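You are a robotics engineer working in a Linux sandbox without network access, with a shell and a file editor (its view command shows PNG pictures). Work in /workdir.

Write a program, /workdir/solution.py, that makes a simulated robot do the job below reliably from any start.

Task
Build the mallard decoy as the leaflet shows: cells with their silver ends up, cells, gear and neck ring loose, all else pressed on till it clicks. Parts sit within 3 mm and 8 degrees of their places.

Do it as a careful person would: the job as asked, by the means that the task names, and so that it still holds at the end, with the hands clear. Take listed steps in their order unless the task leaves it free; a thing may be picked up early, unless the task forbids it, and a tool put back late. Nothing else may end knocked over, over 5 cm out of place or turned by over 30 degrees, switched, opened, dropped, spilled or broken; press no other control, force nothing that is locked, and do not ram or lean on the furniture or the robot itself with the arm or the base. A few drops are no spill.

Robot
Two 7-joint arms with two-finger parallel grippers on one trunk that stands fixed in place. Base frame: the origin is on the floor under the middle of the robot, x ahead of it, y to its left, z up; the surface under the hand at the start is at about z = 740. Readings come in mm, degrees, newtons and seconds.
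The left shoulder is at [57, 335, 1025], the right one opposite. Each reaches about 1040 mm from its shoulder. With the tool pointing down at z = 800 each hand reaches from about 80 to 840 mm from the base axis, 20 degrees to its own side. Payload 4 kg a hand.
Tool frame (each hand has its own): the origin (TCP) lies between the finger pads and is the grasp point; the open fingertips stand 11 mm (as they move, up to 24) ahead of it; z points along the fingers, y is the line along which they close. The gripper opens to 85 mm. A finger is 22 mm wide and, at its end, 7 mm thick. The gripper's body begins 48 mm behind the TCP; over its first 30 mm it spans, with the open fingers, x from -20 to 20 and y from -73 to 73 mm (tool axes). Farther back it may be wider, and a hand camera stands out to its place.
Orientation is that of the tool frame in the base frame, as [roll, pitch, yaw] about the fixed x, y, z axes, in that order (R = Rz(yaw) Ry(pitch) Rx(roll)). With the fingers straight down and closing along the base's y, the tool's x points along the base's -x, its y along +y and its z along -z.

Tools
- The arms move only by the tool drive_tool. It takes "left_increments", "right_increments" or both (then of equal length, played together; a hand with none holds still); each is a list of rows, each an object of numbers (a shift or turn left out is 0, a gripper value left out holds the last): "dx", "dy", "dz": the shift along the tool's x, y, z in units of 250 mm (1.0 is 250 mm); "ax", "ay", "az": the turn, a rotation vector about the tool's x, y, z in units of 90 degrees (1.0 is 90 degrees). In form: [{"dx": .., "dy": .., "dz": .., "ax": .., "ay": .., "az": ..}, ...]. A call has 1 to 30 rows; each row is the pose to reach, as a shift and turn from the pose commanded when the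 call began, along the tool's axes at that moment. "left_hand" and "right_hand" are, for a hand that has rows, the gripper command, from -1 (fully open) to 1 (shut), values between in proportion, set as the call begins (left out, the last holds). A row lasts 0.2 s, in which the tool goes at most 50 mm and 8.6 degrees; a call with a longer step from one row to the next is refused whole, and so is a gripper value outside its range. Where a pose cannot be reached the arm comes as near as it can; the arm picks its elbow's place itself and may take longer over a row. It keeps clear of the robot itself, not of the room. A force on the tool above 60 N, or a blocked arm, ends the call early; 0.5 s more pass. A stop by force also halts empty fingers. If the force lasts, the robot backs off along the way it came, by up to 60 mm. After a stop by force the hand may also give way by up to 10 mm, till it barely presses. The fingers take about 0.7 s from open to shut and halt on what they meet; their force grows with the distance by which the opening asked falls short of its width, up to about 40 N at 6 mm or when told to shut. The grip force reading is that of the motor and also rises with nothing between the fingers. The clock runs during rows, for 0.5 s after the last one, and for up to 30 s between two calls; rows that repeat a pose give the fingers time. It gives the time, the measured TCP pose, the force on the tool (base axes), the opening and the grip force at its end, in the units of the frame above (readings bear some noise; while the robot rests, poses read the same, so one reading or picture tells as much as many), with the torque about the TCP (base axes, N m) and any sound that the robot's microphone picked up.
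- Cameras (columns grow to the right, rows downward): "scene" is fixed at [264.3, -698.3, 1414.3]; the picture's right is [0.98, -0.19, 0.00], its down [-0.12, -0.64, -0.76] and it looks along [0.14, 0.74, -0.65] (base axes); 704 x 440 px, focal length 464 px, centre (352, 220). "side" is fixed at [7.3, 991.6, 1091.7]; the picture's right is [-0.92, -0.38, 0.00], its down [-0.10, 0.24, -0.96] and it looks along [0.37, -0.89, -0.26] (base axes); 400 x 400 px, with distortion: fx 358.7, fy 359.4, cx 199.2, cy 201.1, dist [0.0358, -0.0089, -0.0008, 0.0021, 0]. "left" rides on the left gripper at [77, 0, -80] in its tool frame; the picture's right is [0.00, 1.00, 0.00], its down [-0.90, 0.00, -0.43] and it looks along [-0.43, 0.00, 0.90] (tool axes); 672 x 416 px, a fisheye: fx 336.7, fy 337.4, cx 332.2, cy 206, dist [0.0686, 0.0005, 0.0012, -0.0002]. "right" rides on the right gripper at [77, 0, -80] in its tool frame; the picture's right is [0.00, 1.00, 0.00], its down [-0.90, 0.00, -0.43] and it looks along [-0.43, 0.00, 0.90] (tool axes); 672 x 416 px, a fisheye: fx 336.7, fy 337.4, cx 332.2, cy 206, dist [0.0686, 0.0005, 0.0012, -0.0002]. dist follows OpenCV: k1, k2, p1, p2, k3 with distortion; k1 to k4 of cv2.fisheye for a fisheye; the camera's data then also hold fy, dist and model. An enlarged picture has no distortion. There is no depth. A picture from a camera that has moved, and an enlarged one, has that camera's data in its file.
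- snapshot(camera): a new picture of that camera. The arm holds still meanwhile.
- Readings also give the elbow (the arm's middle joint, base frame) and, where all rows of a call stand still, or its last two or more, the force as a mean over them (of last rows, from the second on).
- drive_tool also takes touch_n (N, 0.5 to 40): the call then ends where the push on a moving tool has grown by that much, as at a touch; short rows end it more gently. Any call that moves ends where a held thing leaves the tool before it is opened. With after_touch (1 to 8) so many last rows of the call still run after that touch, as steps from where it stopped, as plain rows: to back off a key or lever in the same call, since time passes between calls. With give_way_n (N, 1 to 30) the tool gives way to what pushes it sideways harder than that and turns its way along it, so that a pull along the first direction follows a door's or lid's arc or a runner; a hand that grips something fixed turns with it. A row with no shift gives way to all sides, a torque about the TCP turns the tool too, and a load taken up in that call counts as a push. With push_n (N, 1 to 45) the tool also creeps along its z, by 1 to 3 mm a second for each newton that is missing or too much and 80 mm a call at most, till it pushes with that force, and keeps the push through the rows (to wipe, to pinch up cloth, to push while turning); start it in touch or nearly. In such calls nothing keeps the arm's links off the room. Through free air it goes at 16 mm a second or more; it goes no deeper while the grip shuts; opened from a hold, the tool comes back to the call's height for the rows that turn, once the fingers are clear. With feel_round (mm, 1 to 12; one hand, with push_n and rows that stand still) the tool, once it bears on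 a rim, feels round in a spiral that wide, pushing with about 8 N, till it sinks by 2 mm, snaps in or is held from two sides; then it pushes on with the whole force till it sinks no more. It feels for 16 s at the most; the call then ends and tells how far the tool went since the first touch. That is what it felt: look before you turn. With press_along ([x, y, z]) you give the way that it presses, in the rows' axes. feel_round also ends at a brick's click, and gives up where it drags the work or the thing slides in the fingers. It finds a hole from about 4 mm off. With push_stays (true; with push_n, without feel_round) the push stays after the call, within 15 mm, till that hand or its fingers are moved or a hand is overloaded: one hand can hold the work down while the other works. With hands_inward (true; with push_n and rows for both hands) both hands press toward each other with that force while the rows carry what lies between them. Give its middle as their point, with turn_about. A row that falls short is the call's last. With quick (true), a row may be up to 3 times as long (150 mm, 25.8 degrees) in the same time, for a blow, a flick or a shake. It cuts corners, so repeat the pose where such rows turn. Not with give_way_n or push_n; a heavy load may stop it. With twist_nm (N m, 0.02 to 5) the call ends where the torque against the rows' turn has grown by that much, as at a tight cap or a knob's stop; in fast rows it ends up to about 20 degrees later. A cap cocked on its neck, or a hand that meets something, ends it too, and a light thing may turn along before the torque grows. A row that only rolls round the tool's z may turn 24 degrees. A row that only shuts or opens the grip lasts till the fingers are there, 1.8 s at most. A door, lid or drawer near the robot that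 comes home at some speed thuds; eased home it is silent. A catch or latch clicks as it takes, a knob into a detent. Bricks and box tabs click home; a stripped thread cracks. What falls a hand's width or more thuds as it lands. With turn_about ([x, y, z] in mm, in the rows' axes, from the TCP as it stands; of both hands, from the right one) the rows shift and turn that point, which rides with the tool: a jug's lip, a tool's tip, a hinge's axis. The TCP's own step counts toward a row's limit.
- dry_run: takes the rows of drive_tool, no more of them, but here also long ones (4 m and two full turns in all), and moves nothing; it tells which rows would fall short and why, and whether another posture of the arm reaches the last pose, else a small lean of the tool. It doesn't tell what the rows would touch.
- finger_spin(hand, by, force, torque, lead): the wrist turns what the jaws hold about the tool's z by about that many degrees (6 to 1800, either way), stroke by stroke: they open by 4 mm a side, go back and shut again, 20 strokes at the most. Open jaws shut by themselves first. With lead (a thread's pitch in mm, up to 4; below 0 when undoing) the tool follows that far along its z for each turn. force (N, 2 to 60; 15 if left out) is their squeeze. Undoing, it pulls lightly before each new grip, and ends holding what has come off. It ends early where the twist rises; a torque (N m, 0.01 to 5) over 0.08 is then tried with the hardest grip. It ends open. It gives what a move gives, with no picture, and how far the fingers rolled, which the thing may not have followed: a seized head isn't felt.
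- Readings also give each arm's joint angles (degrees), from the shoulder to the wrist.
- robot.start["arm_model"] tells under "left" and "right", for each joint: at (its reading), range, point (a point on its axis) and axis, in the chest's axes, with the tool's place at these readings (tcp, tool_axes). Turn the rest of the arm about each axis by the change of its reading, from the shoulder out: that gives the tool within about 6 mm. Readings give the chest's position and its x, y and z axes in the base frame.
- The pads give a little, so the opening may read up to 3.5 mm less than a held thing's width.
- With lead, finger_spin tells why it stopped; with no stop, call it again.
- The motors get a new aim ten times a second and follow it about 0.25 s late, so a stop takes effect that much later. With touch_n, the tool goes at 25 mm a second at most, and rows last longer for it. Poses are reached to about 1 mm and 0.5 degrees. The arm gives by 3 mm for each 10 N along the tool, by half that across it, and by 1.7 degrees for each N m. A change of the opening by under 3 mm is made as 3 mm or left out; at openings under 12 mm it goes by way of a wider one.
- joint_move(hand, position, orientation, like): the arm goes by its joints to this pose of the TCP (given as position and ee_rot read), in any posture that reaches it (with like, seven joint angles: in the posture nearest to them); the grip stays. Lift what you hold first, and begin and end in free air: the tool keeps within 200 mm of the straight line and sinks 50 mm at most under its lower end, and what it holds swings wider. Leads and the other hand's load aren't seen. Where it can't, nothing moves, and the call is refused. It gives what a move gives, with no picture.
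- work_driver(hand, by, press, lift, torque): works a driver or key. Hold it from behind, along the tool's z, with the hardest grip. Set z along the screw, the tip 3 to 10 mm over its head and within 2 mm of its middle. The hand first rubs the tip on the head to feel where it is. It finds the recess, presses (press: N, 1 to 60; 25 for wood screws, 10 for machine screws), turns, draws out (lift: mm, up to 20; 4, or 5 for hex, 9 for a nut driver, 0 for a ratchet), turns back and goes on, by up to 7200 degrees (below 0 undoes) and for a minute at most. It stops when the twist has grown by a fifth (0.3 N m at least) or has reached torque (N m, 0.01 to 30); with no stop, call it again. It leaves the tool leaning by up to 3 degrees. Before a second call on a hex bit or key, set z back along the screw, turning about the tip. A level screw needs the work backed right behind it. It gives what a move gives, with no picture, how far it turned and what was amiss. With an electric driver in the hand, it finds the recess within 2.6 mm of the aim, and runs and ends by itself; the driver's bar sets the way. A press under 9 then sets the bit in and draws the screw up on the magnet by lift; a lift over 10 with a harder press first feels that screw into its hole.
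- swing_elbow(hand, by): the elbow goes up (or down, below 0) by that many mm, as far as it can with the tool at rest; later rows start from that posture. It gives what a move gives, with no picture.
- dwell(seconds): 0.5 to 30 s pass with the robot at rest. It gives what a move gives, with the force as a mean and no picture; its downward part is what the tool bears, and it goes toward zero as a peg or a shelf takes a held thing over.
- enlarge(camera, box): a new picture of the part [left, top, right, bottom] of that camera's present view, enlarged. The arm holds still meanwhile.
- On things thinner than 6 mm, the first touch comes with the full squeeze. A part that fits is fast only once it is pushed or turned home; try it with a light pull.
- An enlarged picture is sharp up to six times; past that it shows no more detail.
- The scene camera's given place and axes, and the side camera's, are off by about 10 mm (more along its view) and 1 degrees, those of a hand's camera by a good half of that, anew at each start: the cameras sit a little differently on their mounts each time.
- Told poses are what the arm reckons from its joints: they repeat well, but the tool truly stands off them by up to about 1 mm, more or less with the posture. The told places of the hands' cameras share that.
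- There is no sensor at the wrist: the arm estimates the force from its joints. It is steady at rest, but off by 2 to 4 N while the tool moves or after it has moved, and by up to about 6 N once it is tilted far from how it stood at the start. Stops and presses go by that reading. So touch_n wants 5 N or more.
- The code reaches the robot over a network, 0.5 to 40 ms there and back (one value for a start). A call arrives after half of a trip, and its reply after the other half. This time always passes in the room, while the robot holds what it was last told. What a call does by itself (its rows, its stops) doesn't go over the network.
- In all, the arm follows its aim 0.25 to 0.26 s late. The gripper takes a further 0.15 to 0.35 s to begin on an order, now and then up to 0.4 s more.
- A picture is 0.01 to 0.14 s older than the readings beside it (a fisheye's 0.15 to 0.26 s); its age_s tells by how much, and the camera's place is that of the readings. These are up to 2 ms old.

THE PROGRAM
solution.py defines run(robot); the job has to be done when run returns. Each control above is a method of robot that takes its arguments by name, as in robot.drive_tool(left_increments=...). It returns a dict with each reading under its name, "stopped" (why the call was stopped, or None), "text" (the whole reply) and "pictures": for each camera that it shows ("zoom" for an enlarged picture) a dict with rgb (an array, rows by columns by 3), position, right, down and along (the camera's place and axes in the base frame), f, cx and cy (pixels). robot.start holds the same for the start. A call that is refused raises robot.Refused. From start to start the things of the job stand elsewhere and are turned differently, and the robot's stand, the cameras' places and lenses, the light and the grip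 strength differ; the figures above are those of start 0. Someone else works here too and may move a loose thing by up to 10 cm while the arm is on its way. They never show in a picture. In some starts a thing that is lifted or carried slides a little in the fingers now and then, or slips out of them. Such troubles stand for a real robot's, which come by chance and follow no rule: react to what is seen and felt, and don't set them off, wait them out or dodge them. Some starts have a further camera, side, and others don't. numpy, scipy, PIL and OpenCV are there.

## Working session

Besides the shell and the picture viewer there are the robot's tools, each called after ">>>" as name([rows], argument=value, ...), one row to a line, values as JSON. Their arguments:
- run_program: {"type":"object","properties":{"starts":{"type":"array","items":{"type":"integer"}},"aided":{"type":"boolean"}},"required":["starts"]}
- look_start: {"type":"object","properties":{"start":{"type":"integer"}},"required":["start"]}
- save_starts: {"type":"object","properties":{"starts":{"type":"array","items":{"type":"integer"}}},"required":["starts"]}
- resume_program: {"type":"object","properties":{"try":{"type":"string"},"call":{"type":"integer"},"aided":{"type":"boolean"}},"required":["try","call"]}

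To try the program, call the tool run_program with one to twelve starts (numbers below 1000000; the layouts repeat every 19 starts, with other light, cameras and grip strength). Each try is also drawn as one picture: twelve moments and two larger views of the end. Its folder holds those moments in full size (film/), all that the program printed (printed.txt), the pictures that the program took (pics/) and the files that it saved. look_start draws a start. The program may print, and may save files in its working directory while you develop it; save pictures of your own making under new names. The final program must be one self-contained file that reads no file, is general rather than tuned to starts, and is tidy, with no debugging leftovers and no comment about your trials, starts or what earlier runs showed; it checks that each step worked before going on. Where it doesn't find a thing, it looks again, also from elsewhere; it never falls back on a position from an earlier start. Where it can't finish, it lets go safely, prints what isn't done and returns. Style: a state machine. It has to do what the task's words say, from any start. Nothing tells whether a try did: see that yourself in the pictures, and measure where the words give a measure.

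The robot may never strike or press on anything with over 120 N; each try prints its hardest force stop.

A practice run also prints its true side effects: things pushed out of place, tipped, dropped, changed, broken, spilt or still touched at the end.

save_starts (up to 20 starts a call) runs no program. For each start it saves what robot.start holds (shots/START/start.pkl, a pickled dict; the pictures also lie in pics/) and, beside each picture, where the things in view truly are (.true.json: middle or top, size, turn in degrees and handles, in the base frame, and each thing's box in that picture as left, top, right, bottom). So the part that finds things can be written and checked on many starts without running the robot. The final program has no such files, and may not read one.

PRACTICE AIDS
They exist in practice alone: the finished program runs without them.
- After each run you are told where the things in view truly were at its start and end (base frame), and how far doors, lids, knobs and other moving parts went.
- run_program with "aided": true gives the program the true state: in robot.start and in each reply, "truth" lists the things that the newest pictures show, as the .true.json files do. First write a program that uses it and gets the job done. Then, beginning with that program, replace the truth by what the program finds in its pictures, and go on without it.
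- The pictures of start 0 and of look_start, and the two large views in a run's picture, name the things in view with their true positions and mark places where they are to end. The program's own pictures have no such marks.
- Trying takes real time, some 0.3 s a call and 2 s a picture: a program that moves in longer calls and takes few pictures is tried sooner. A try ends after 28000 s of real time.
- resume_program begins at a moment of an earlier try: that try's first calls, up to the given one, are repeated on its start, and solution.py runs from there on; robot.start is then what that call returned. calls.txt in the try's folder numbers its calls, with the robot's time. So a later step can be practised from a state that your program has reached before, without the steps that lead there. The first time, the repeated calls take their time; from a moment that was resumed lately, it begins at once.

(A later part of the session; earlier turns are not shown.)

```bash
cd /workdir; cat src/35_parts.py; cat src/30_shapes.py
```

```text
# ----------------------------------------------------------------------------
# The kit, measured in each part's own frame: z is up and x is forward once it is fitted
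# ----------------------------------------------------------------------------

DECK = 85.0
CELL_HOLES = [(x, y) for x in (-46.0, -20.0) for y in (-16.0, 16.0)]
LID_POST, MOTOR_HOLE, RECEIVER_SLOT = (-33.0, 0.0), (16.0, 0.0), (49.0, 0.0)
TAIL_PEG, NECK_POST = (-119.0, 0.0), (110.0, 0.0)
WING_PEGS = {1: (-4.0, 77.0), -1: (-4.0, -77.0)}
SOCKET = oblong(5.4, 5.4, 0)


def hull_body():
    solids = [egg(135, 62, 50, (0, 0, DECK), -90, 0, 48, 2.3), brick(84.6, 54.6, 0, 10, edge=2.5),
              egg(27.5, 41.2, 30.5, (*NECK_POST, 81), -46, 40), rod(7, 100, 125, NECK_POST, 1.2),
              rod(3, DECK, 110, LID_POST, 1.2), peg(5, DECK, 96, TAIL_PEG, 1.5)]
    solids += [rod(2.6, DECK, 92, (x, y), 1.2) for x in (-60, 44) for y in (-35, 35)]
    for at in WING_PEGS.values():
        solids += [peg(5, 81, 93, at, 1.5), brick(12, 12, 69, 81, at, 2)]
    lines = [oval(135, 62, DECK, sides=48, power=2.3), oblong(62, 30, DECK, (2, 0)),
             circle(13.4, DECK, MOTOR_HOLE), oblong(8.4, 13.4, DECK, RECEIVER_SLOT)]
    return Body(solids, lines + [circle(7.6, DECK, at) for at in CELL_HOLES])


def back_body():
    dome = np.vstack([oval(89.5 * math.cos(t) ** 0.83, 56.9 * math.cos(t) ** 0.83, 52.6 * math.sin(t) ** 0.83,
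                           sides=40, power=2.3) for t in np.radians(np.linspace(0, 88, 12))])
    handle = slab([(-33.4, 44), (33.4, 44), (20.1, 70.3), (-20.1, 70.3)], 12.2, 2.2)
    lines = [oblong(31.1, 6.3, 53.3, corner=2.2)]
    for count, ring, tilt, feather in ((14, (67.7, 42.3, 41), 45, (9.8, 3.9)), (18, (81.5, 50.7, 29), 61, (10.7, 3.4))):
        row = oval(*ring, sides=8 * count, power=2.3)
        lines += [apply(shift(*at) @ turn(Z, heading(along)) @ turn(X, tilt), oval(*feather, 0, sides=16))
                  for at, along in zip(row[::8], (np.roll(row, -1, 0) - np.roll(row, 1, 0))[::8])]
    return Body([dome, apply(turn(X, 90), handle)], lines, roughness=0.2)


def head_body():
    bill = apply(shift(44.9, 0, 32.1) @ turn(Y, 13.1), brick(19.1, 10, -3.4, 3.4, edge=2.5, corner=7.3))
    bump = apply(shift(35.4, 0, 37.9) @ turn(Y, 24.8), egg(16, 8.85, 6.55, (0, 0, 0), sides=12))
    eyes = [egg(3.3, 3.3, 3.3, (14, y, 48), sides=12) for y in (-17, 17)]
    return Body([rod(18, 0, 32), egg(30, 21.5, 25, (3, 0, 39.1)), bill, bump, *eyes], [circle(8.6, 0)])


def tail_body():
    wedge = slab([(-13.9, 1.4), (-13.9, 18.4), (-34.2, 22.7), (-29.8, 13.5), (-24.4, 1.4)], 34, 1.4)
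    fan = slab([(x, side * y) for x, y in ((12, 17.1), (0, 19.4), (-15, 2)) for side in (1, -1)], 3.3, 1.2)
    return Body([brick(13.6, 17, 0, 19.8, edge=1.4), apply(turn(X, 90), wedge),
                 apply(shift(-44.5, 0, 23) @ turn(Y, 17.6), fan)], [SOCKET])


def wing_body(side):
    corners = [(-13.8, 12.8), (-35, 31.1), (-34.7, 90.1), (-18.3, 136.3), (-14.9, 137.7), (16.5, 109.4),
               (28.5, 49.7), (13.4, 12.7)]
    solids = [brick(12, 12, 0, 20.3, edge=1.5), slab(corners, 3, 1) + [0, 0, 1.6]]
    stripes = [oblong(half, 26.1, 3.2, (-19.9, 58)) for half in (7.9, 11.1)]
    return Body([s * [1, side, 1] for s in solids], [SOCKET, *(s * [1, side, 1] for s in stripes)])


@dataclass(eq=False)
class Grip:
    """The tool's pose in a part's frame, the width between the pads, and the opening to come and go with."""

    tool: np.ndarray
    width: int
    opening: int
    cost: float = 0.0


def pinches(across, width, shapes, cost=0.0, centre=(0.0, 0.0, 0.0), ways=(1,), spare=9):
    """Grips that close along `across`, each with the camera on either side.

    A shape is (tilt, low, far): the tool's tilt from the part's z, the height of the fingertips'
    lower corner, and how far their upper corner passes the part's axis.
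    """
    grips = []
    for way in ways:
        for tilt, low, far in shapes:
            corner = shift(*centre) @ frame(way * across, -Z) @ shift(-far, 0, -low - PAD_WIDTH * math.sin(math.radians(tilt)))
            tool = corner @ turn(Y, -tilt) @ shift(PAD_WIDTH / 2, 0, -fingertip(width))
            grips += [Grip(tool @ turn(Z, roll), width, width + spare, cost) for roll in (0, 180)]
    return grips


def watchable(grips):
    """The grips, dearer where the camera looks along a slender part and can't tell how it leans."""
    slants = [angle_between((grip.tool @ CAMERA_MOUNT)[:3, 3], Z) for grip in grips]
    return [replace(grip, cost=grip.cost + np.clip(26.0 - slant, 0.0, 12.0) / 7.0) for grip, slant in zip(grips, slants)]


def from_above(low):
    return [(0, low, 11.0), (15, low, 13.5), (30, low, 14.5), (45, low, 13.0)]


def from_the_side(far):
    """Shapes for a part that may lie, with the fingertips that far past its axis."""
    return [(30, 20, far), (45, 18, far), (60, 14, far), (90, 9, far), (120, 12, far - 11)]


def resting(body, rotation):
    """The body's pose when it rests on the origin, turned that way."""
    points = apply(rotation, body.points)
    return shift(*-apply(rotation, body.centre)[:2], -points[:, 2].min()) @ rotation


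@dataclass(eq=False)
class Kind:
    """What is known of a kind of thing before any picture is taken."""

    name: str
    body: Body
    keys: tuple = ()      # patches that give it away: (colour, point, least and most area)
    core: tuple = None    # a colour and a point at which it shows from all sides, if not the first key's
    turns: int = 1        # into how many equal steps a turn about its z falls
    lying: tuple = ()     # rotations in which it may rest, besides upright
    waist: float = None   # the middle of its length, if it looks nearly the same end for end
    token: tuple = None   # a colour, and points just under its surface, that tell the ends apart
    hollow: Body = None   # or else what shows inside it from below
    grips: tuple = ()
    play: float = 5.0     # how much less deep than that a grip still holds
    flanks: tuple = ()    # where else it can be pinched: (direction, width, point)
    seats: tuple = ()     # where it belongs, in the hull's frame
    entry: float = 0.0    # how far above its seat it first meets the hull
    early: float = 0.0    # how far above its seat it may be let go
    drop: float = 0.0     # how far above the table it may be let go
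    crown: tuple = None   # where a fingertip may press it home
    clicks: bool = False

    @cached_property
    def rests(self):
        return [resting(self.body, rotation) for rotation in (np.eye(4), *self.lying)]

    @cached_property
    def symmetries(self):
        return np.array([turn(Z, 360.0 * i / self.turns) for i in range(self.turns)])

    @cached_property
    def end_for_end(self):
        return shift(z=self.waist) @ turn(X, 180) @ shift(z=-self.waist)

    @cached_property
    def attitudes(self):
        """Rotations, evenly spread over all that look different."""
        angles = np.arange(0.0, 360.0, ATTITUDE_PITCH)
        spins = {tilt: max(1, round(len(angles) * math.sin(math.radians(tilt)) / self.turns)) for tilt in angles[angles <= 180]}
        return [turn(Z, yaw) @ turn(Y, tilt) @ turn(Z, 360.0 * i / count / self.turns)
                for tilt, count in spins.items() for i in range(count) for yaw in angles]

    @cached_property
    def cramped_grips(self):
        """Grips for when something stands close by."""
        return [Grip(grip.tool @ shift(z=-back), grip.width, grip.width + 5, grip.cost + 1.0 + back / self.play)
                for grip in self.grips for back in (0.0, self.play)]

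    @cached_property
    def odd_grips(self):
        """Grips from all round, for when it has tumbled."""
        grips = [Grip(shift(*point) @ frame(across, np.roll(across, 1)) @ turn(Y, tilt) @ turn(Z, roll)
                      @ shift(x, 0, past - fingertip(width)), width, round(width) + 10, 3.0 + abs(x) / 10 - past / 7)
                 for across, width, point in self.flanks for tilt in range(0, 360, 15) for roll in (0, 180)
                 for x in (-10, 0, 10) for past in (-12, -5, -1, 3, 7)]
        return [grip for grip in grips if self.takes(grip)]

    def takes(self, grip):
        """Whether both pads meet it, and nothing else of the hand does."""
        points = apply(inverse(grip.tool), self.body.skin)
        pinched = points[(np.abs(points[:, 0]) < 8.0) & (points[:, 2] < fingertip(grip.width) - 3.0), 1]
        return (min(pinched.max(initial=0.0), -pinched.min(initial=0.0)) > grip.width / 2 - 0.3
                and hand_body(grip.opening).distance(points[::5]).min() > 2.0)

    def level(self, place):
        """The nearest pose in which it rests on the table."""
        rest = max((r @ s for r in self.rests for s in self.symmetries), key=lambda r: r[2, :3] @ place[2, :3])
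        flat = place @ inverse(rest)
        return shift(*flat[:2, 3], TABLE_Z) @ turn(Z, heading(flat[:, 0])) @ rest

    def askew(self, place):
        """Whether it is a part, and doesn't lie on the table in one of its rests."""
        distance, angle = gap(place, self.level(place))
        return bool(self.seats) and (distance > 3.0 or angle > 5.0)


ROUND = 24
ATTITUDE_PITCH = 22.5
ON_SIDE = turn(Y, 90)
BOTH_WAYS = (1, -1)
HEAD_ON_CHEEK = np.array([0.0, 0.0, 0.0, 83.8, 8.2, -7.85])

HULL = Kind(
    "hull", hull_body(), [("chestnut", (*NECK_POST, 101), 900, 7000), ("white", (0, 0, DECK), 6000, 30000)],
    grips=[grip for side, at in WING_PEGS.items()
           for grip in pinches(X, 24, [(0, 70, 9), (15, 70, 9.5), (30, 69, 9)], centre=(*at, 0), ways=(side,))]
    + pinches(Y, 10, from_above(87)[:3], 1.0, (*TAIL_PEG, 0), BOTH_WAYS)
    + pinches(Y, 14, from_above(103)[:3], 3.0, (*NECK_POST, 0), BOTH_WAYS))
BLOCK = Kind(
    "drilled block", Body([brick(75, 20, 0, 22)], [circle(8, 22, (x, 0)) for x in (-54, -18, 18, 54)]),
    [("pale", (0, 0, 22), 1500, 7500)], turns=2)
TIN = Kind(
    "tin", Body([rod(33, 0, 60, top=1.5)]),
    [("green", (0, 0, 60), 2500, 8000), ("chestnut", (0, 0, 60), 2500, 8000)], turns=ROUND)
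LEAFLET = Kind("leaflet", Body([], bulk=[np.vstack([box((0, 193), (-210, 210), (0,)), box((152,), (-210, 210), (265,))])]))

CELL = Kind(
    "cell", Body([rod(7, 0, 48), rod(2.55, 48, 50, top=0.3)], [circle(7.02, 34.2), circle(7, 48)]),
    [("orange", (0, 0, 17), 25, 800)], turns=ROUND, lying=[ON_SIDE],
    waist=24.0, token=("orange", np.vstack([circle(6.7, z) for z in range(3, 12, 2)])),
    grips=watchable(pinches(Y, 14, from_above(36)[:3]) + pinches(Y, 14, from_the_side(5), 0.5)), play=2.0,
    flanks=[(Y, 14, (0, 0, 24))],
    seats=[shift(x, y, 61) for x, y in CELL_HOLES], entry=24, early=17, crown=(0, 0, 50))
LID = Kind(
    "cell lid", Body([brick(24.5, 27.5, 0, 13, edge=2, corner=5.4)]),
    [("yellow", (0, 0, 13), 1000, 4500)], turns=2, lying=[ON_SIDE, turn(X, 90), turn(X, 180)],
    waist=6.5, hollow=Body([], [circle(3.3, 1.7)], [rod(5.3, 1.7, 11)]),
    grips=pinches(X, 49, from_above(2.5)) + pinches(Y, 55, from_above(2.5)),
    flanks=[(X, 49, (0, 0, 6.5)), (Y, 55, (0, 0, 6.5))],
    seats=[shift(*LID_POST, 103)], entry=7, crown=(0, 0, 13), clicks=True)
MOTOR = Kind(
    "motor", Body([rod(13, 0, 37.8, top=0.25, bottom=1.5), rod(3, 37.8, 50, top=1)], [circle(13, 1.5), circle(13, 37.5)]),
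    [("steel", (0, 0, 25), 60, 1600)], turns=ROUND, lying=[ON_SIDE],
    waist=18.9, token=("steel", np.vstack([circle(2.7, z) for z in range(40, 49)])),
    grips=watchable(pinches(Y, 26, [(0, 26, 11), (15, 26, 11), *from_the_side(11)])), play=7.0,
    flanks=[(Y, 26, (0, 0, 19))],
    seats=[shift(*MOTOR_HOLE, 61)], entry=24, early=14, crown=(0, 0, 50), clicks=True)
RECEIVER = Kind(
    "receiver", Body([brick(8, 13, 0, 39.8, edge=1.2), egg(3, 3, 3, (0, 0, 38.4), sides=12)]),
    [("blue", (0, 0, 24), 150, 2200)], turns=2, lying=[ON_SIDE, turn(X, 90)],
    waist=19.9, token=("steel", egg(2.7, 2.7, 2.7, (0, 0, 38.4), 36, sides=20)),
    grips=watchable(pinches(Y, 26, from_above(27)[:2] + from_the_side(6))
                    + pinches(X, 16, from_above(27)[:2] + from_the_side(11))),
    flanks=[(X, 16, (0, 0, 20)), (Y, 26, (0, 0, 20))],
    seats=[shift(*RECEIVER_SLOT, 61)], entry=24, early=14, crown=(0, 0, 41.4), clicks=True)
GEAR = Kind(
    "gear", Body([rod(16.1, 0, 9)], [circle(4.35, 9)], roughness=0.45),
    [("red", (0, 0, 9), 300, 1500)], turns=ROUND,
    grips=pinches(Y, 33, from_above(2)[:3]), play=2.5, flanks=[(Y, 32.2, (0, 0, 4.5))],
    seats=[shift(*MOTOR_HOLE, 99)], entry=12, early=6)
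BACK = Kind(
    "back", back_body(), [("black", (0, 0, 68), 300, 2500)], ("taupe", (40, 0, 20)), turns=2,
    grips=pinches(Y, 12, from_above(55), spare=14), seats=[shift(-8, 0, DECK)], entry=7, crown=(0, 0, 72.8), clicks=True)
RING = Kind(
    "neck ring", Body([rod(18.5, 0, 9, top=0.4, bottom=0.4)], [circle(8.55, 9), circle(18.1, 9)]),
    [("white", (0, 0, 9), 300, 1400)], ("steel", (13, 0, 4.5)), turns=ROUND,
    grips=pinches(Y, 37, from_above(2)[:3]), play=2.5, flanks=[(Y, 37, (0, 0, 4.5))],
    seats=[shift(*NECK_POST, 101)], entry=24, early=15)
TAIL = Kind(
    "tail", tail_body(), [("black", (-9, 0, 19), 700, 3500)], ("black", (-5, 0, 10)), lying=[ON_SIDE],
    grips=pinches(Y, 34, from_above(5), ways=BOTH_WAYS), flanks=[(Y, 34, (0, 0, 10)), (Z, 19.8, (0, 0, 9.9))],
    seats=[shift(*TAIL_PEG, DECK)], entry=11, crown=(0, 0, 19.8), clicks=True)
HEAD = Kind(
    "head", head_body(), [("green", (2, 0, 34), 1200, 4500)],
    lying=[from_step(HEAD_ON_CHEEK), from_step(HEAD_ON_CHEEK * [1, 1, 1, -1, 1, -1])],
    grips=pinches(Y, 43, [(0, 28, 11), (15, 26, 12), (30, 24, 13)], centre=(3, 0, 0), ways=BOTH_WAYS)
    + pinches(X, 36, [(60, -7.5, 6), (90, -5.5, 8), (110, -6, 2)], ways=BOTH_WAYS, spare=28), play=3.0,
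    flanks=[(Y, 43, (3, 0, 39)), (X, 36, (0, 0, 8)), (Y, 36, (0, 0, 8))],
    seats=[shift(*NECK_POST, 110)], entry=15, drop=9, crown=(3, 0, 64), clicks=True)
LEFT_WING, RIGHT_WING = (Kind(
    f"{name} wing", wing_body(side), [("violet", (-19.9, side * 56, 3), 250, 1300)], ("taupe", (8, side * 60, 1.6)),
    lying=[turn(X, side * 90)],
    grips=pinches(X, 24, from_above(5), ways=BOTH_WAYS) + pinches(Y, 24, from_above(5), 0.5, ways=BOTH_WAYS),
    flanks=[(X, 24, (0, 0, 11)), (X, 65.2, (-3.2, side * 50, 1.6))],
    seats=[shift(*WING_PEGS[side], 81)], entry=12, crown=(0, 0, 20.3), clicks=True)
    for name, side in (("left", 1), ("right", -1)))

STEPS = ([CELL] * 4, [LID], [MOTOR, RECEIVER], [GEAR], [BACK], [RING], [TAIL, HEAD], [LEFT_WING, RIGHT_WING])


# ----------------------------------------------------------------------------
# Shapes: a body is a set of convex solids, with lines that show on their faces
# ----------------------------------------------------------------------------


def oval(a, b, z, at=(0.0, 0.0), sides=32, power=2.0):
    t = np.arange(sides) * 2 * np.pi / sides
    c, s = np.cos(t), np.sin(t)
    r = (np.abs(c) ** power + np.abs(s) ** power) ** (-1.0 / power)
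    return np.column_stack([at[0] + a * r * c, at[1] + b * r * s, np.full(sides, float(z))])


def circle(r, z, at=(0.0, 0.0)):
    return oval(r, r, z, at)


def oblong(a, b, z, at=(0.0, 0.0), corner=0.0):
    """A rectangle with half sides a and b."""
    t = np.radians(np.linspace(0.0, 90.0, 5) if corner else np.zeros(1))
    quarters = [(sx * (a - corner) + corner * np.cos(t + k * np.pi / 2),
                 sy * (b - corner) + corner * np.sin(t + k * np.pi / 2))
                for k, (sx, sy) in enumerate(((1, 1), (-1, 1), (-1, -1), (1, -1)))]
    x, y = np.concatenate(quarters, 1)
    return np.column_stack([at[0] + x, at[1] + y, np.full(len(x), float(z))])


def rod(r, low, high, at=(0.0, 0.0), top=0.0, bottom=0.0):
    """A cylinder with chamfers at its top and bottom."""
    rings = ((r - bottom, low), (r, low + bottom), (r, high - top), (r - top, high))
    return np.vstack([circle(radius, z, at) for radius, z in rings])


def peg(half, low, high, at, top):
    return np.vstack([oblong(half, half, low, at), oblong(half, half, high - top, at),
                      oblong(half - top, half - top, high, at)])


def brick(a, b, low, high, at=(0.0, 0.0), edge=0.0, corner=0.0):
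    """A box with half sides a and b and with rounded edges."""
    corner = max(corner, edge)
    rings = []
    for t in np.radians((0.0, 45.0, 90.0) if edge else (0.0,)):
        inset, rise = edge * (1 - math.cos(t)), edge * (1 - math.sin(t))
        rings += [oblong(a - inset, b - inset, z, at, corner - inset + 1e-9 * bool(corner))
                  for z in (low + rise, high - rise)]
    return np.vstack(rings)


def slab(corners, thickness, edge):
    """A plate on a convex outline in the x-y plane, with rounded edges."""
    ball = egg(edge, edge, edge, (0.0, 0.0, 0.0), sides=8)
    inner = [(x, y, z) for x, y in corners for z in (edge - thickness / 2, thickness / 2 - edge)]
    return (np.array(inner)[:, None] + ball).reshape(-1, 3)


def egg(a, b, c, centre, low=-90.0, high=90.0, sides=24, power=2.0):
    """An ellipsoid between two latitudes."""
    latitudes = np.radians(np.linspace(low, high, sides // 2 + 1))
    return np.vstack([oval(a * math.cos(t), b * math.cos(t), c * math.sin(t), sides=sides, power=power)
                      for t in latitudes]) + centre


def box(xs, ys, zs):
    return np.array([(x, y, z) for x in xs for y in ys for z in zs], float)


def skin(solids, pitch):
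    """Points all over the surfaces of convex solids, about pitch apart."""
    points = []
    for solid in solids:
        triangles = solid[ConvexHull(solid).simplices]
        longest = np.linalg.norm(triangles - np.roll(triangles, 1, 1), axis=2).max(1)
        steps = np.ceil(longest / pitch).astype(int)
        for n in np.unique(steps):
            i, j = np.triu_indices(n + 1)
            points.append((np.column_stack([i, j - i, n - j]) / n @ triangles[steps == n]).reshape(-1, 3))
    points = np.vstack([*solids, *points])
    voxels = np.floor(points / pitch).astype(np.int64) @ [1 << 40, 1 << 20, 1]
    return points[np.unique(voxels, return_index=True)[1]]


class Body:
    """The outlines of solids and the closed lines are traced in pictures; bulk only fills space."""

    def __init__(self, solids, lines=(), bulk=(), roughness=0.12):
        self.pieces, self.roughness = (solids, lines), roughness
        pieces = [np.asarray(p, float) for p in (*solids, *lines)]
        self.vertices = np.vstack(pieces) if pieces else np.zeros((0, 3))
        ends = np.cumsum([len(p) for p in pieces], dtype=int)
        loops = [np.arange(end - len(p), end) for p, end in zip(pieces, ends)]
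        self.outlines, self.lines = loops[:len(solids)], loops[len(solids):]
        self.solids = [np.asarray(p, float) for p in (*solids, *bulk)]
        planes = [np.unique(ConvexHull(p).equations.round(5), axis=0) for p in self.solids]
        self.planes = np.vstack(planes).astype(np.float32)
        self.first_planes = np.cumsum([0] + [len(p) for p in planes[:-1]])
        self.points = np.vstack(self.solids)
        self.centre = (self.points.min(0) + self.points.max(0)) / 2
        self.radius = np.linalg.norm(self.points - self.centre, axis=1).max()

    def carrying(self, loads):
        """This body with other bodies, at poses in its frame, as its bulk."""
        return Body(*self.pieces, [apply(place, solid) for body, place in loads for solid in body.solids])

    @cached_property
    def skin(self):
        return skin(self.solids, 1.3)

    @cached_property
    def cloud(self):
        return skin(self.solids, 8.0)

    def hides(self, eye, points, margin=-0.12):
        """Whether the body lies between the eye and each point (all in the body's frame)."""
        height = (self.planes[:, :3] @ eye + self.planes[:, 3] - margin).astype(np.float32)
        slope = (points - eye).astype(np.float32) @ self.planes[:, :3].T
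        slope[slope == 0] = 1e-9
        crossing = -height / slope
        enter = np.maximum.reduceat(np.where(slope < 0, crossing, 0.0), self.first_planes, 1)
        leave = np.minimum.reduceat(np.where(slope > 0, crossing, 1.0), self.first_planes, 1)
        return (np.maximum(enter, 0.0) < np.minimum(leave, 1.0)).any(1)

    def distance(self, points):
        """A lower bound of each point's distance from the body, below 0 inside it."""
        heights = points.astype(np.float32) @ self.planes[:, :3].T + self.planes[:, 3]
        return np.maximum.reduceat(heights, self.first_planes, 1).min(1)
```

```bash
cd /workdir; cat src/40_vision.py; cat dev/lk.py; cat dev/sm.sh; cat dev/wrap.py; cat dev/x0.py; cat dev/build.sh
```

```text
# ----------------------------------------------------------------------------
# Fitting bodies to the edges in pictures
# ----------------------------------------------------------------------------


class Sight:
    """A pinhole camera on a hand, with the things that may hide others from it."""

    def __init__(self, tool, mount, opening, focal=300.0, middle=(360.0, 180.0), size=(720, 360)):
        self.tool, self.camera = tool, tool @ mount
        self.focal, self.middle, self.size = focal, np.array(middle), np.array(size)
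        self.blockers = [(hand_body(opening), tool)]

    def project(self, points):
        local = (points - self.camera[:3, 3]) @ self.camera[:3, :3]
        return self.focal * local[..., :2] / np.maximum(local[..., 2:], 1.0) + self.middle

    def onto_level(self, pixels, z):
        """Where the rays of pixels meet the level z."""
        flat = (np.asarray(pixels, float) - self.middle) / self.focal
        rays = flat @ self.camera[:3, :2].T + self.camera[:3, 2]
        return self.camera[:3, 3] + rays * (z - self.camera[2, 3]) / np.minimum(rays[..., 2:], -0.05)

    def scale(self, point):
        """Pixels per millimetre at a point."""
        return self.focal / np.maximum((point - self.camera[:3, 3]) @ self.camera[:3, 2], 30.0)

    def frames(self, points):
        pixels = self.project(points)
        return ((pixels > 4.0) & (pixels < self.size - 5.0)).all(-1)

    def unscreened(self):
        """The same sight with nothing in its way."""
        bare = copy(self)
        bare.blockers = []
        return bare

    def hidden(self, points, margin=1.0):
        hidden = np.zeros(len(points), bool)
        for body, place in self.blockers:
            into = inverse(place)
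            eye, local = apply(into, self.camera[:3, 3]), apply(into, points)
            near = np.linalg.norm(np.cross(unit(local - eye), body.centre - eye), axis=1) < body.radius + margin
            if (near & ~hidden).any():
                hidden[near] |= body.hides(eye, local[near], margin)
        return hidden


class View(Sight):
    """A sight with its picture."""

    FAINT_EDGE = 0.16
    ORIENTATIONS = 8
    WOOD = np.array([0.82, 0.686, 0.49], np.float32)
    # Hue, saturation and value of each colour, once the picture is balanced on the table's wood.
    COLOURS = {
        "red": ((-15, 0.38, 0.3), (11.5, 1.0, 9.0)),
        "orange": ((12, 0.56, 0.25), (24, 1.0, 9.0)),
        "chestnut": ((8, 0.3, 0.22), (23, 0.6, 0.68)),
        "taupe": ((12, 0.12, 0.25), (45, 0.33, 0.74)),
        "wood": ((28, 0.3, 0.5), (41, 0.55, 1.05)),
        "yellow": ((43, 0.35, 0.7), (68, 1.0, 9.0)),
        "pale": ((37.5, 0.13, 0.86), (68, 0.38, 9.0)),
        "green": ((105, 0.18, 0.12), (165, 1.0, 0.9)),
        "blue": ((198, 0.25, 0.2), (222, 1.0, 9.0)),
        "violet": ((223, 0.17, 0.4), (250, 1.0, 9.0)),
        "black": ((-60, 0.0, 0.0), (300, 0.34, 0.43)),
        "steel": ((-60, 0.0, 0.5), (300, 0.22, 9.0)),
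        "white": ((-60, 0.0, 0.76), (300, 0.2, 9.0)),
    }

    def __init__(self, picture, tool, mount, opening):
        self.rgb = picture["rgb"]
        super().__init__(tool, mount, opening, picture["f"], (picture["cx"] - 0.5, picture["cy"] - 0.5), self.rgb.shape[1::-1])
        tone = cv2.GaussianBlur(np.sqrt(self.rgb.astype(np.float32) + 8.0), (0, 0), 1.3)
        gx, gy = (cv2.Sobel(tone, -1, *order, scale=1 / 8) for order in ((1, 0), (0, 1)))
        self.tensor = np.dstack([(gx * gx).sum(2), (gx * gy).sum(2), (gy * gy).sum(2)])
        self.coarse_maps = {}

    @cached_property
    def hsv(self):
        rgb = cv2.GaussianBlur(self.rgb.astype(np.float32) / 255.0, (0, 0), 1.0)
        wood = cv2.inRange(cv2.cvtColor(rgb, cv2.COLOR_RGB2HSV), (22, 0.22, 0.45), (50, 0.6, 1.0)) > 0
        if wood.mean() > 0.05:
            rgb *= self.WOOD / np.median(rgb[wood], 0)
        hsv = cv2.cvtColor(rgb, cv2.COLOR_RGB2HSV)
        hsv[..., 0] = (hsv[..., 0] + 60.0) % 360.0 - 60.0
        return hsv

    def mask(self, colour, blockers=None):
        """The pixels of a colour, but for those of the blockers."""
        mask = cv2.inRange(self.hsv, *self.COLOURS[colour])
        for body, place in self.blockers if blockers is None else blockers:
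            for solid in body.solids:
                pixels = np.clip(self.project(apply(place, solid)), -1e4, 1e4).astype(np.int32)
                outline = cv2.convexHull(pixels)
                cv2.fillConvexPoly(mask, outline, 0)
                cv2.polylines(mask, [outline], True, 0, 5)
        return mask

    def sample(self, image, points):
        """What an image of the picture's size holds at points; 0 beyond its border."""
        pixels = np.clip(np.rint(self.project(points)) + 1, 0, self.size + 1).astype(int)
        return np.pad(image, 1)[pixels[..., 1], pixels[..., 0]]

    @cached_property
    def over_table(self):
        """The pixels within the outline of the broad stretches of wood."""
        wood = cv2.morphologyEx(cv2.inRange(self.hsv, *self.COLOURS["wood"]), cv2.MORPH_OPEN, np.ones((9, 9), np.uint8))
        _, labels, stats, _ = cv2.connectedComponentsWithStats(wood)
        areas = stats[:, cv2.CC_STAT_AREA] * (np.arange(len(stats)) > 0)
        broad = cv2.findNonZero((areas > 0.2 * areas.max())[labels].astype(np.uint8))
        if broad is None or self.scale(self.onto_level(self.size / 2, TABLE_Z)) > 1.8:
            return np.ones(wood.shape, bool)
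        return cv2.fillConvexPoly(np.zeros_like(wood), cv2.convexHull(broad), 1) > 0

    def patches(self, colour):
        """The middle and the area, in pixels, of each patch of a colour on the table."""
        mask = cv2.morphologyEx(self.mask(colour), cv2.MORPH_OPEN, np.ones((3, 3), np.uint8))
        _, _, stats, middles = cv2.connectedComponentsWithStats(mask)
        middles, areas = middles[1:], stats[1:, cv2.CC_STAT_AREA]
        on_table = self.over_table[middles[:, 1].astype(int), middles[:, 0].astype(int)]
        return middles[on_table], areas[on_table]

    @staticmethod
    def across(tensor, nx, ny):
        """The squared contrast of edges that face the way (nx, ny)."""
        along = tensor[..., 0] * nx * nx + 2 * tensor[..., 1] * nx * ny + tensor[..., 2] * ny * ny
        return np.maximum(4 * along - 3 * (tensor[..., 0] + tensor[..., 2]), 0.0)

    def coarse_edges(self, cell):
        """Edge evidence for each orientation, on a grid of cells that many pixels wide."""
        if cell not in self.coarse_maps:
            maps = []
            for t in np.arange(self.ORIENTATIONS) * np.pi / self.ORIENTATIONS:
                contrast = self.across(self.tensor, np.float32(math.cos(t)), np.float32(math.sin(t)))
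                evidence = cv2.dilate(contrast / (contrast + np.float32(4 * self.FAINT_EDGE ** 2)),
                                      np.ones((cell | 1, cell | 1), np.uint8))[::cell, ::cell]
                maps.append(np.pad(cv2.GaussianBlur(evidence, (3, 3), 0.7), 1, constant_values=0.1))
            self.coarse_maps[cell] = np.array(maps)
        return self.coarse_maps[cell]

    def edges_near(self, pixels, normals, reach, keep=5):
        """Offsets and strengths of the edges that cross each normal within reach pixels."""
        steps = np.arange(-reach - 1, reach + 2, dtype=np.float32)
        grid = (pixels[:, None] + steps[:, None] * normals[:, None]).astype(np.float32)
        tensor = cv2.remap(self.tensor, grid, None, cv2.INTER_LINEAR)
        contrast = np.sqrt(self.across(tensor, normals[:, :1], normals[:, 1:]))
        before, here, after = contrast[:, :-2], contrast[:, 1:-1], contrast[:, 2:]
        strength = np.where((here > before) & (here >= after), here ** 2 / (here ** 2 + self.FAINT_EDGE ** 2), 0.0)
        offsets = steps[1:-1] + 0.5 * (before - after) / np.minimum(before - 2 * here + after, -1e-6)
        best = np.argsort(-strength * (1.0 - 0.5 * np.abs(steps[1:-1]) / reach), 1)[:, :keep]
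        return np.take_along_axis(offsets, best, 1), np.take_along_axis(strength, best, 1)


def trace(view, body, place, count, framed=True):
    """About count points on the visible edges of a body, and the edges' normals in the picture.

    Also gives the share of the edges that is neither hidden by other things nor out of the picture,
    and their length in pixels.
    """
    vertices = apply(place, body.vertices)
    pixels = view.project(vertices)
    loops = [loop[cv2.convexHull(pixels[loop].astype(np.float32), returnPoints=False)[:, 0]]
             for loop in body.outlines] + body.lines
    starts, ends = np.concatenate(loops), np.concatenate([np.roll(loop, -1) for loop in loops])
    chords = pixels[ends] - pixels[starts]
    lengths = np.linalg.norm(chords, axis=1)
    reached = np.cumsum(lengths)
    marks = (np.arange(count) + 0.5) * reached[-1] / count
    side = np.searchsorted(reached, marks)
    back = ((reached[side] - marks) / lengths[side])[:, None]
    points = vertices[ends[side]] * (1 - back) + vertices[starts[side]] * back
    into = inverse(place)
    own = ~body.hides(apply(into, view.camera[:3, 3]), apply(into, points))
    seen = own & ~view.hidden(points) & (view.frames(points) | (not framed))
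    normals = unit(chords[side] @ [[0.0, 1.0], [-1.0, 0.0]])
    return points[seen], normals[seen], seen.sum() / max(own.sum(), 1), reached[-1] * seen.mean()


def lattice(span, pitch):
    """The points of a grid that reaches that far each way along each axis."""
    ranges = [np.linspace(-s, s, 2 * math.ceil(s / p - 0.3) + 1) if s > 0.3 * p else np.zeros(1)
              for s, p in np.broadcast(span, pitch)]
    return np.stack(np.meshgrid(*ranges), -1).reshape(-1, len(ranges))


def twisted(place, axes, twists):
    """The pose, turned about the axes by each rotation vector."""
    return [axes @ from_step(np.r_[0.0, 0.0, 0.0, twist]) @ inverse(axes) @ place for twist in twists]


def sweep(views, body, places, shifts, step, apart, keep):
    """The best of the poses at their best shifts, judged to about step mm; they differ by apart degrees or more."""
    cells = [max(round(step * view.scale(apply(places[0], body.centre))), 2) for view in views]
    found = []
    for place in places:
        merit = np.zeros(len(shifts))
        for view, cell in zip(views, cells):
            maps = view.coarse_edges(cell)
            points, normals, share, _ = trace(view, body, place, int(60 + 25 * len(body.lines) ** 0.8), framed=False)
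            slants = np.rint(np.arctan2(normals[:, 1], normals[:, 0]) / np.pi * len(maps)).astype(int) % len(maps)
            spots = np.rint(view.project(points + shifts[:, None]) / cell).astype(int) + 1
            spots = np.clip(spots, 0, np.array(maps.shape[:0:-1]) - 1)
            merit += share * (maps[slants, spots[..., 1], spots[..., 0]] - 0.3).sum(1) / max(len(points), 1)
        found.append((merit.max(), shift(*shifts[merit.argmax()]) @ place))
    best = []
    for _, place in sorted(found, key=lambda f: -f[0]):
        if len(best) < keep and all(gap(place, other)[1] > apart for other in best):
            best.append(place)
    return best


@dataclass(eq=False)
class Fit:
    """A body's pose, how well a picture bears it out (0 to 1), and how much of it the picture shows."""

    place: np.ndarray
    support: float = 0.0
    share: float = 0.0
    length: float = 0.0
    information: np.ndarray = None

    @property
    def telling(self):
        """Whether the picture shows enough of the body to judge by."""
        return self.share > 0.5 or self.length > 220.0

    @property
    def evidence(self):
        """Millimetres of edge that speak for the pose, less those that speak against it."""
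        return (self.support - 0.45) * self.length


def measure(view, body, place, axes, reach, count):
    """For points on a body's edges: how they move with each step along the axes, and the edges near them (mm)."""
    points, normals, share, length = trace(view, body, place, count)
    if len(points) < 12:
        return None
    scale, pixels = view.scale(apply(place, body.centre)), view.project(points)
    moves = [axes[:3, k] for k in range(3)]
    moves += [np.cross(axes[:3, k], points - axes[:3, 3]) * np.pi / 180 for k in range(3)]
    rows = np.stack([((view.project(points + 0.01 * m) - pixels) * normals).sum(1) for m in moves], 1)
    offsets, strengths = view.edges_near(pixels, normals, math.ceil(reach * scale) + 2)
    return rows / (0.01 * scale), offsets / scale, strengths, [share], [length / scale]


def refine(views, body, place, axes, spread, reach=2.0, count=400):
    """Pulls a pose onto the edges within reach mm; spread tells how far it may be off along the axes."""
    prior, stiffness = place, np.diag(1.0 / np.maximum(spread, 1e-3) ** 2)
    noise = max(body.roughness, 0.9 / np.mean([view.scale(apply(place, body.centre)) for view in views]))
    for width in (max(reach, 3 * noise), max(reach / 3, 2 * noise), 2 * noise):
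        measures = [m for view in views if (m := measure(view, body, place, axes, 2 * width, count))]
        if not measures:
            return Fit(prior)
        rows, offsets, strengths, shares, lengths = map(np.concatenate, zip(*measures))
        strayed = to_step(inverse(axes) @ place @ inverse(prior) @ axes)
        step = np.zeros(6)
        for sigma in np.geomspace(width, max(width / 3, noise), 8):
            match = strengths * np.exp(-0.5 * ((offsets - (rows @ step)[:, None]) / sigma) ** 2)
            weights = match / (match.sum(1, keepdims=True) + 0.15) * 30.0 / (count * noise ** 2)
            information = rows.T @ (rows * weights.sum(1)[:, None])
            step = np.linalg.solve(information + stiffness, rows.T @ (weights * offsets).sum(1) - stiffness @ strayed)
        place = axes @ from_step(step) @ inverse(axes) @ place
    misfit = (offsets - (rows @ step)[:, None]) / max(0.3, 1.5 * noise)
    support = (strengths * np.exp(-0.5 * misfit ** 2)).max(1).mean()
    return Fit(place, support, shares.max(), lengths.sum(), information)


def hunt(view, body, guess, axes, span, spread, keep=3):
    """The best fit round a guess: span gives the shifts and turns along the axes."""
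    middle = apply(guess, body.centre)
    step = max(3.0 / view.scale(middle), 1.0, body.radius / 30.0, max(span[:3]) / 14.0)
    pitch = math.degrees(1.5 * step / (body.radius + np.linalg.norm(middle - axes[:3, 3])))
    places = sweep([view], body, twisted(guess, axes, lattice(span[3:], pitch)),
                   lattice(span[:3], step) @ axes[:3, :3].T, step, 2.5 * pitch, keep)
    pivots = [shift(*(apply(place @ inverse(guess), axes[:3, 3]) - axes[:3, 3])) @ axes for place in places]
    fits = [refine([view], body, place, pivot, spread, 1.3 * step) for place, pivot in zip(places, pivots)]
    return max(fits, key=lambda f: f.evidence, default=Fit(guess))


def tumble(views, body, attitudes, points, spread):
    """The best fit in any of the attitudes, or between them, with their origin near one of the points."""
    middle, pitch, step = points.mean(0), ATTITUDE_PITCH, body.radius / 7.0
    places = sweep([view.unscreened() for view in views], body, [shift(*middle) @ a for a in attitudes],
                   points - middle, step, 1.0, 12)
    for keep in (5, 3):
        pitch, step = pitch / 2.5, step / 1.8
        places = [near for place in places
                  for near in twisted(place, shift(*apply(place, body.centre)), lattice([pitch] * 3, pitch))]
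        places = sweep(views, body, places, lattice([2 * step] * 3, step), step, 3 * pitch, keep)
    places += [place @ shift(*body.centre) @ turn(axis, 180) @ shift(*-body.centre) for place in places for axis in (X, Y)]
    fits = [refine(views, body, place, shift(*apply(place, body.centre)), spread, 2 * step) for place in places]
    return max(fits, key=lambda f: f.evidence, default=Fit(np.eye(4)))


def calibrate(views, fits, axes):
    """The camera's mount that lets free fits of one thing on the table agree, and their worst misfit."""
    loose = np.diag([0.3, 0.3, 0.3, 0.03, 0.03, 0.03]) ** 2
    weights = [np.linalg.cholesky(np.linalg.inv(np.linalg.inv(f.information + 1e-6 * np.eye(6)) + loose)).T for f in fits]
    level = shift(*fits[0].place[:2, 3], TABLE_Z) @ turn(Z, heading(fits[0].place[:, 0]))

    def misfits(x):
        mount, place = CAMERA_MOUNT @ from_step(x[:6]), level @ from_step(x[6:])
        steps = [to_step(inverse(axes) @ v.tool @ mount @ inverse(v.camera) @ f.place @ inverse(place) @ axes)
                 for v, f in zip(views, fits)]
        return np.concatenate([x / [6, 6, 6, 0.6, 0.6, 0.6, 50, 50, 0.4, 0.05, 0.05, 10],
                               *(w @ step for w, step in zip(weights, steps))])

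    found = least_squares(misfits, np.zeros(12))
    return CAMERA_MOUNT @ from_step(found.x[:6]), np.abs(found.fun[12:]).max()


# helpers to replay looks: L=look(run,call) -> dict with view, scene
import sys; sys.path.insert(0,'/workdir/dev')
from common import *
_ns=load_src(89); os.chdir('/tmp'); exec(compile(open('/workdir/dev/wrap.py').read().split('_refine = refine')[0],'wrap','exec'),_ns); os.chdir('/workdir'); globals().update(_ns)
np.set_printoptions(precision=2,suppress=True,linewidth=200)
_load=_ns['_load']; _relade=_ns['_relade']
def state(run,pat):
    job,name=_load(sorted(glob.glob(f'/workdir/runs/{run}/states/*{pat}*'))[0]); _relade(job.scene); return job
def looks(run): return sorted(int(f[:4]) for f in os.listdir(f'/workdir/runs/{run}/looks'))
def look(run,call):
    d=_load(f'/workdir/runs/{run}/looks/%04d.pkl'%call); _relade(d['scene'])
    pics=sorted(glob.glob(f'/workdir/runs/{run}/pics/*_zoom.png'),key=lambda f:int(os.path.basename(f).split('_')[0])); L=looks(run)
    f=pics[len(pics)-len(L)+L.index(call)] if len(pics)>=len(L) else None
    d['rgb']=cv2.imread(f)[...,::-1].copy(); d['file']=f; d['cx']=d['cx']; d['view']=View(d,d['tool'],d['mount'],d['opening']); return d
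def overlay(view,items,n=1500,z=1.0,crop=False,draw=True):
    im=cv2.resize(view.rgb[...,::-1],None,fx=z,fy=z,interpolation=cv2.INTER_CUBIC); allp=[]
    for body,place in items:
        if not len(body.vertices): continue
        pts,nm,*_=trace(view,body,place,n)
        for u,v in (view.project(pts)+.5)*z-.5:
            if draw: cv2.circle(im,(int(round(u)),int(round(v))),0,(255,0,255),-1)
            allp.append((u,v))
    if crop and allp:
        a=np.array(allp); c=(a.min(0)+a.max(0))/2; r=(a.max(0)-a.min(0)).max()/2+20
        im=cv2.getRectSubPix(im,(int(2*r),int(2*r)),tuple(c))
    return im
def sheet(ims,out='/workdir/view/a.png',cols=3,size=500):
    ims=[cv2.resize(i,(size,size),interpolation=cv2.INTER_AREA if i.shape[0]>size else cv2.INTER_CUBIC) for i in ims]
    while len(ims)%cols: ims.append(np.zeros_like(ims[0]))
    cv2.imwrite(out,np.vstack([np.hstack(ims[i:i+cols]) for i in range(0,len(ims),cols)]))
def whole(d,n=500):
    v,sc=d['view'],d['scene']; im=v.rgb[...,::-1].copy()
    for t in sc.things:
        if t.place is None or t is sc.leaflet: continue
        sc.screen(v,t); pts=trace(v,sc.body(t.kind),t.place if t.in_hand is None else v.tool@t.in_hand,n)[0]
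        for u,w in v.project(pts): cv2.circle(im,(int(round(u)),int(round(w))),0,(255,0,255) if t.seen else (0,255,0),-1)
    return im
if __name__=='__main__':
    run=sys.argv[1]; ims=[]
    for c in sys.argv[2:]:
        d=look(run,abs(int(c))); im=whole(d) if int(c)>0 else d['rgb'][...,::-1].copy(); cv2.putText(im,'%s %s'%(c,d['state']),(4,20),0,.7,(255,0,0),2); ims.append(im)
    sheet(ims,cols=min(len(ims),2 if len(ims)<=4 else 3),size=672 if len(ims)<=4 else 480)
#!/bin/bash
# sm.sh run : one line per part with its states and notable events
python3 - "$@" <<'P'
import sys,re
for run in sys.argv[1:]:
    print('==',run); cur=None; out=''; F=0
    for l in open(f'/workdir/runs/{run}/log.txt'):
        m=re.match(r'([A-Z_]+) (.*?) ?call (\d+) clock (\d+)(.*)',l)
        if m:
            st,part,call=m.group(1).lower(),m.group(2),m.group(3)
            if st=='choose': out+=' |'; continue
            if part!=cur or (part=='cell' and st=='approach' and 'check' in out.split('|')[-2]): print(out); out=f'{part}@{call}:'; cur=part
            x=re.search(r'(left|right) w(\d+) lean (\d+)',l); y=re.search(r'lift (\S+)',l)
            out+=' '+({'approach':'A','grasp':'G','carry':'C','insert':'I','release':'R','check':'K','press':'P','set_down':'D'}.get(st,st.upper()+'@'+call))
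            if x: out+=f'({x.group(1)[0]}{x.group(2)}/{x.group(3)})'
            if y and float(y.group(1)): out+='^%.0f'%float(y.group(1))
            state=st; continue
        m=re.search(r'F \[ *(\S+) +(\S+) +(\S+) *\]',l)
        if m:
            if 'heard' in l: out+=' %s@%.0fN'%(re.search(r"heard: ([^']*)",l).group(1)[:30],max(F,float(m.group(3))))
            F=float(m.group(3))
            if ' j ' in l[:12]: out+=' J'
            if 'stopped' in l and 'changed by as much' not in l: out+=' !'+l.split()[0]+l[l.index('stopped')+7:][:70].strip()
            elif 'stopped' in l and state not in ('insert','press','set_down','tow'): out+=' !touch'+l.split()[0]
        m=re.search(r'(felt:|pressed None) height (\S+)',l)
        if m and float(m.group(2))<40 and (m.group(1)!='felt:' or 'T' ): 
            if m.group(1)=='felt:': felt=m.group(2); n=out.rstrip(); out=re.sub(r' h[-\d.]+$','',n)+' h'+felt
            else: out+=' p'+m.group(2)
        m=re.search(r'follow_(load|hull|rider) .* False',l)
        if m: out+=' no-'+m.group(1)
        m=re.search(r'follow_load .* True \[(.*?)\]',l)
        if m:
            v=[abs(float(a)) for a in m.group(1).split()]
            if max(v[:3])>2 or max(v[3:])>4: out+=' slid(%.0f,%.0f)'%(max(v[:3]),max(v[3:]))
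        m=re.search(r'follow ([a-z ]*) True \[(.*?)\]',l)
        if m:
            v=[abs(float(a)) for a in m.group(2).split()]
            if max(v[:3])>8: out+=' moved(%s,%.0f)'%(m.group(1),max(v[:3]))
        m=re.search(r'DETECT (.*?) (True|False) (askew|level)?',l)
        if m: out+=' <%s%s>'%(m.group(3) or 'none', ' z%.0f up%.1f'%(float(re.findall(r'\[(.*?)\]',l)[2].split()[2]),float(re.findall(r'\[(.*?)\]',l)[1].split()[2])) if m.group(3) else '')
        if l.startswith('HOOK'): out+=' *'+l.split()[1]
        if 'REFUSED' in l or 'Error' in l: out+=' '+l.strip()[:100]
    print(out)
P


# ======================= development wrapper (not part of the final file) =======================
import pickle, time, os, io, traceback, json
np.set_printoptions(precision=2, suppress=True, linewidth=220)
_LOG = open('log.txt', 'a'); _T0 = time.time(); _CPU0 = time.process_time()
def log(*a): print(*a, file=_LOG, flush=True)
_G = globals()
_KINDS = {k.name: k for k in (HULL, BLOCK, TIN, LEAFLET, *[k for s in STEPS for k in s])}
_IDS = {}
for _n, _k in _KINDS.items():
    _IDS[('kind', _n)] = _k; _IDS[('body', _n)] = _k.body
    for _i, _s in enumerate(_k.seats): _IDS[('seat', _n, _i)] = _s
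for _n in ('Job', 'Arm', 'Scene', 'Thing', 'Stop', 'Grip', 'Kinematics', 'Fit'): _IDS[('class', _n)] = _G[_n]
_REV = {id(v): k for k, v in _IDS.items()}
class _P(pickle.Pickler):
    def persistent_id(self, o):
        if isinstance(o, _Spy): return ('robot',)
        if id(o) in _REV: return _REV[id(o)]
        if isinstance(o, (Body, View, Terrain)): return ('none',)
class _U(pickle.Unpickler):
    robot = None
    def persistent_load(self, k): return self.robot if k == ('robot',) else None if k == ('none',) else _IDS[k]
def _dump(o, f):
    with open(f, 'wb') as h: _P(h).dump(o)
def _load(f, robot=None):
    u = _U(open(f, 'rb')); u.robot = robot; return u.load()
def _relade(scene):
    scene.laden_hull = HULL.body.carrying([(t.kind.body, t.on_hull) for t in scene.riders])
class _Spy:
    def __init__(self, robot, calls=0):
        self._r, self.calls, self.start, self.Refused, self.clock, self.truth = robot, calls, robot.start, robot.Refused, robot.start['clock'], None
    def __getattr__(self, name):
        f = getattr(self._r, name)
        def call(**k):
            try: r = f(**k)
            except self.Refused as e:
                log('   REFUSED', name, e); raise
            self.calls += 1; self.clock = r.get('clock', self.clock)
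            if r.get('truth'): self.truth = r['truth']
            if name in ('drive_tool', 'joint_move'):
                h = k.get('hand') or ('left' if 'left_increments' in k else 'right')
                extra = [l for l in r['text'].split('\n') if not l.startswith(('left', 'right', 'clock', 'chest', 'stopped')) and l.strip()]
                log('   %d %s %s n%d' % (self.calls, name[0], h[0], len(k.get(h + '_increments', ()))), 'T' if 'touch_n' in k else '', np.array(r[h + '_position']), 'F', np.array(r[h + '_contact_force']),
                    'w', r[h + '_gripper_width'], (r['stopped'] or '')[:90], [e[:160] for e in extra] or '')
            return r
        return call
_refine = refine
_last = {}
def _spyfit(name):
    f = getattr(Scene, name)
    def g(self, view, thing, *a):
        t = self.hull if name == 'follow_hull' else thing
        before = t.in_hand if name == 'follow_load' else t.place
        fits = []
        def r(*a, **k):
            fits.append(_refine(*a, **k)); return fits[-1]
        old = _G['refine']; _G['refine'] = r
        try: out = f(self, view, thing, *a)
        finally: _G['refine'] = old
        after = t.in_hand if name == 'follow_load' else t.place
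        d = np.r_[after[:3, 3] - before[:3, 3], to_step(after @ inverse(before))[3:]]
        if name == 'follow_rider': d = to_step(inverse(_last['job'].stop.place @ _last['job'].goal) @ t.on_hull)
        log('    ', name, t.kind.name, out, d, ' '.join('%.2f/%.2f/%.0f' % (x.support, x.share, x.length) for x in fits[:4]))
        return out
    setattr(Scene, name, g)
for _n in ('follow', 'follow_hull', 'follow_load', 'follow_rider'): _spyfit(_n)
_detect = Scene.detect
def _detect2(self, views, kind, slack=0.0, around=None):
    miss = [t for t in self.things if t.kind is kind and not t.seen and t.on_table]; t0 = time.process_time(); fits = []
    def tb(*a):
        fits.append(_tumble(*a)); return fits[-1]
    _G['tumble'] = tb
    _detect(self, views, kind, slack, around)
    if self.borders is not None:
        for t in miss:
            log('     DETECT', kind.name, t.seen, *(('askew' if kind.askew(t.place) else 'level', t.middle, 'up', t.place[2, :3], 'in hull', apply(inverse(self.hull.place), t.middle)) if t.seen else ()),
                'strays', ' '.join('%.2f/%.0f' % (f.support, f.evidence) for f in fits), 'cpu %.0f' % (time.process_time() - t0))
_tumble = tumble; Scene.detect = _detect2
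_photo = Arm.photograph
def _photograph(self, point, radius):
    v = _photo(self, point, radius); job = _last['job']; os.makedirs('looks', exist_ok=True)
    _dump(dict(scene=job.scene, tool=v.tool, mount=self.mount, hand=self.hand, opening=round(self.width), f=v.focal, cx=v.middle[0] + .5, cy=v.middle[1] + .5,
               state=_last['state'], part=job.part, point=point, stop=job.stop, goal=job.goal, truth=self.robot.truth), 'looks/%04d.pkl' % self.robot.calls)
    log('   %d look r%.0f' % (self.robot.calls, radius), point)
    return v
Arm.photograph = _photograph
_reckon = Arm.reckon
def _reckon2(self):
    d = (self.tool - self.aim)[:3, 3]; _reckon(self)
    if np.linalg.norm(d) > 1.3: log('     MISS', d)
Arm.reckon = _reckon2
_feel = Arm.feel
def _feel2(self, goal, *a, **k):
    out = _feel(self, goal, *a, **k); job = _last['job']
    if self.load is not None and job.stop is not None and _last['state'] not in ('carry', 'choose', 'grasp'):
        log('     felt: height %.1f' % job.height(), 'off', (self.tool - job.placing(0))[:2, 3])
    return out
Arm.feel = _feel2
_press = Arm.press
def _press2(self, *a, **k):
    out = _press(self, *a, **k); job = _last['job']
    log('     pressed', out, 'height %.1f' % job.height() if self.load is not None else '')
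    return out
Arm.press = _press2
def run(robot):
    spy = _Spy(robot); name = 'survey'
    if robot.start['clock'] < 1: job = Job(spy)
    else:
        cands = [f for f in sorted(os.listdir(RESUME[0] + '/states')) if int(f[:4]) == RESUME[1]]
        job, name = _load(RESUME[0] + '/states/' + cands[0], spy); spy.calls = RESUME[1]; _relade(job.scene); PATCH and PATCH(job, robot); log('resumed', cands[0])
    _last['job'] = job; os.makedirs('states', exist_ok=True); state = getattr(job, name); n = 0; t = time.process_time()
    try:
        while state is not None:
            name = _last['state'] = state.__name__; n += 1
            if HOOK: state = HOOK(job, state) or state; name = _last['state'] = state.__name__
            _dump((job, name), 'states/%04d_%03d_%s.pkl' % (spy.calls, n, name))
            log('%s %s call %d clock %.0f real %.0f cpu %.0f' % (name.upper(), job.part.kind.name if job.part else '', spy.calls, spy.clock, time.time() - _T0, time.process_time() - _CPU0),
                '%s w%d lean %.0f' % (job.arm.hand, job.grip.width, angle_between((job.part.place @ job.grip.tool)[:3, 2], -Z)) if name == 'approach' else
                'lift %.1f' % job.lift if name in ('insert', 'set_down') else '')
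            state = state()
    except Exception:
        log(traceback.format_exc()); print(traceback.format_exc()[-700:])
    print('done', sum(p.seat is not None for p in job.scene.parts), 'attempts', [p.attempts for p in job.scene.parts], 'clock %.0f real %.0f cpu %.0f' % (spy.clock, time.time() - _T0, time.process_time() - _CPU0))
RESUME = None
HOOK = None
PATCH = None
def HOOK(job, state):
    if job.part is not None and job.part.attempts > 8 and job.part.seat is None and state.__name__ == 'choose': return job.give_up
#!/bin/bash
# build.sh [extra.py]  -> solution.py with the dev wrapper; build.sh final -> without
cd /workdir
if [ "$1" = final ]; then cat src/*.py > solution.py; else cat src/*.py dev/wrap.py $1 > solution.py; fi
python -c "import ast;ast.parse(open('/workdir/solution.py').read())" && wc -l solution.py
```

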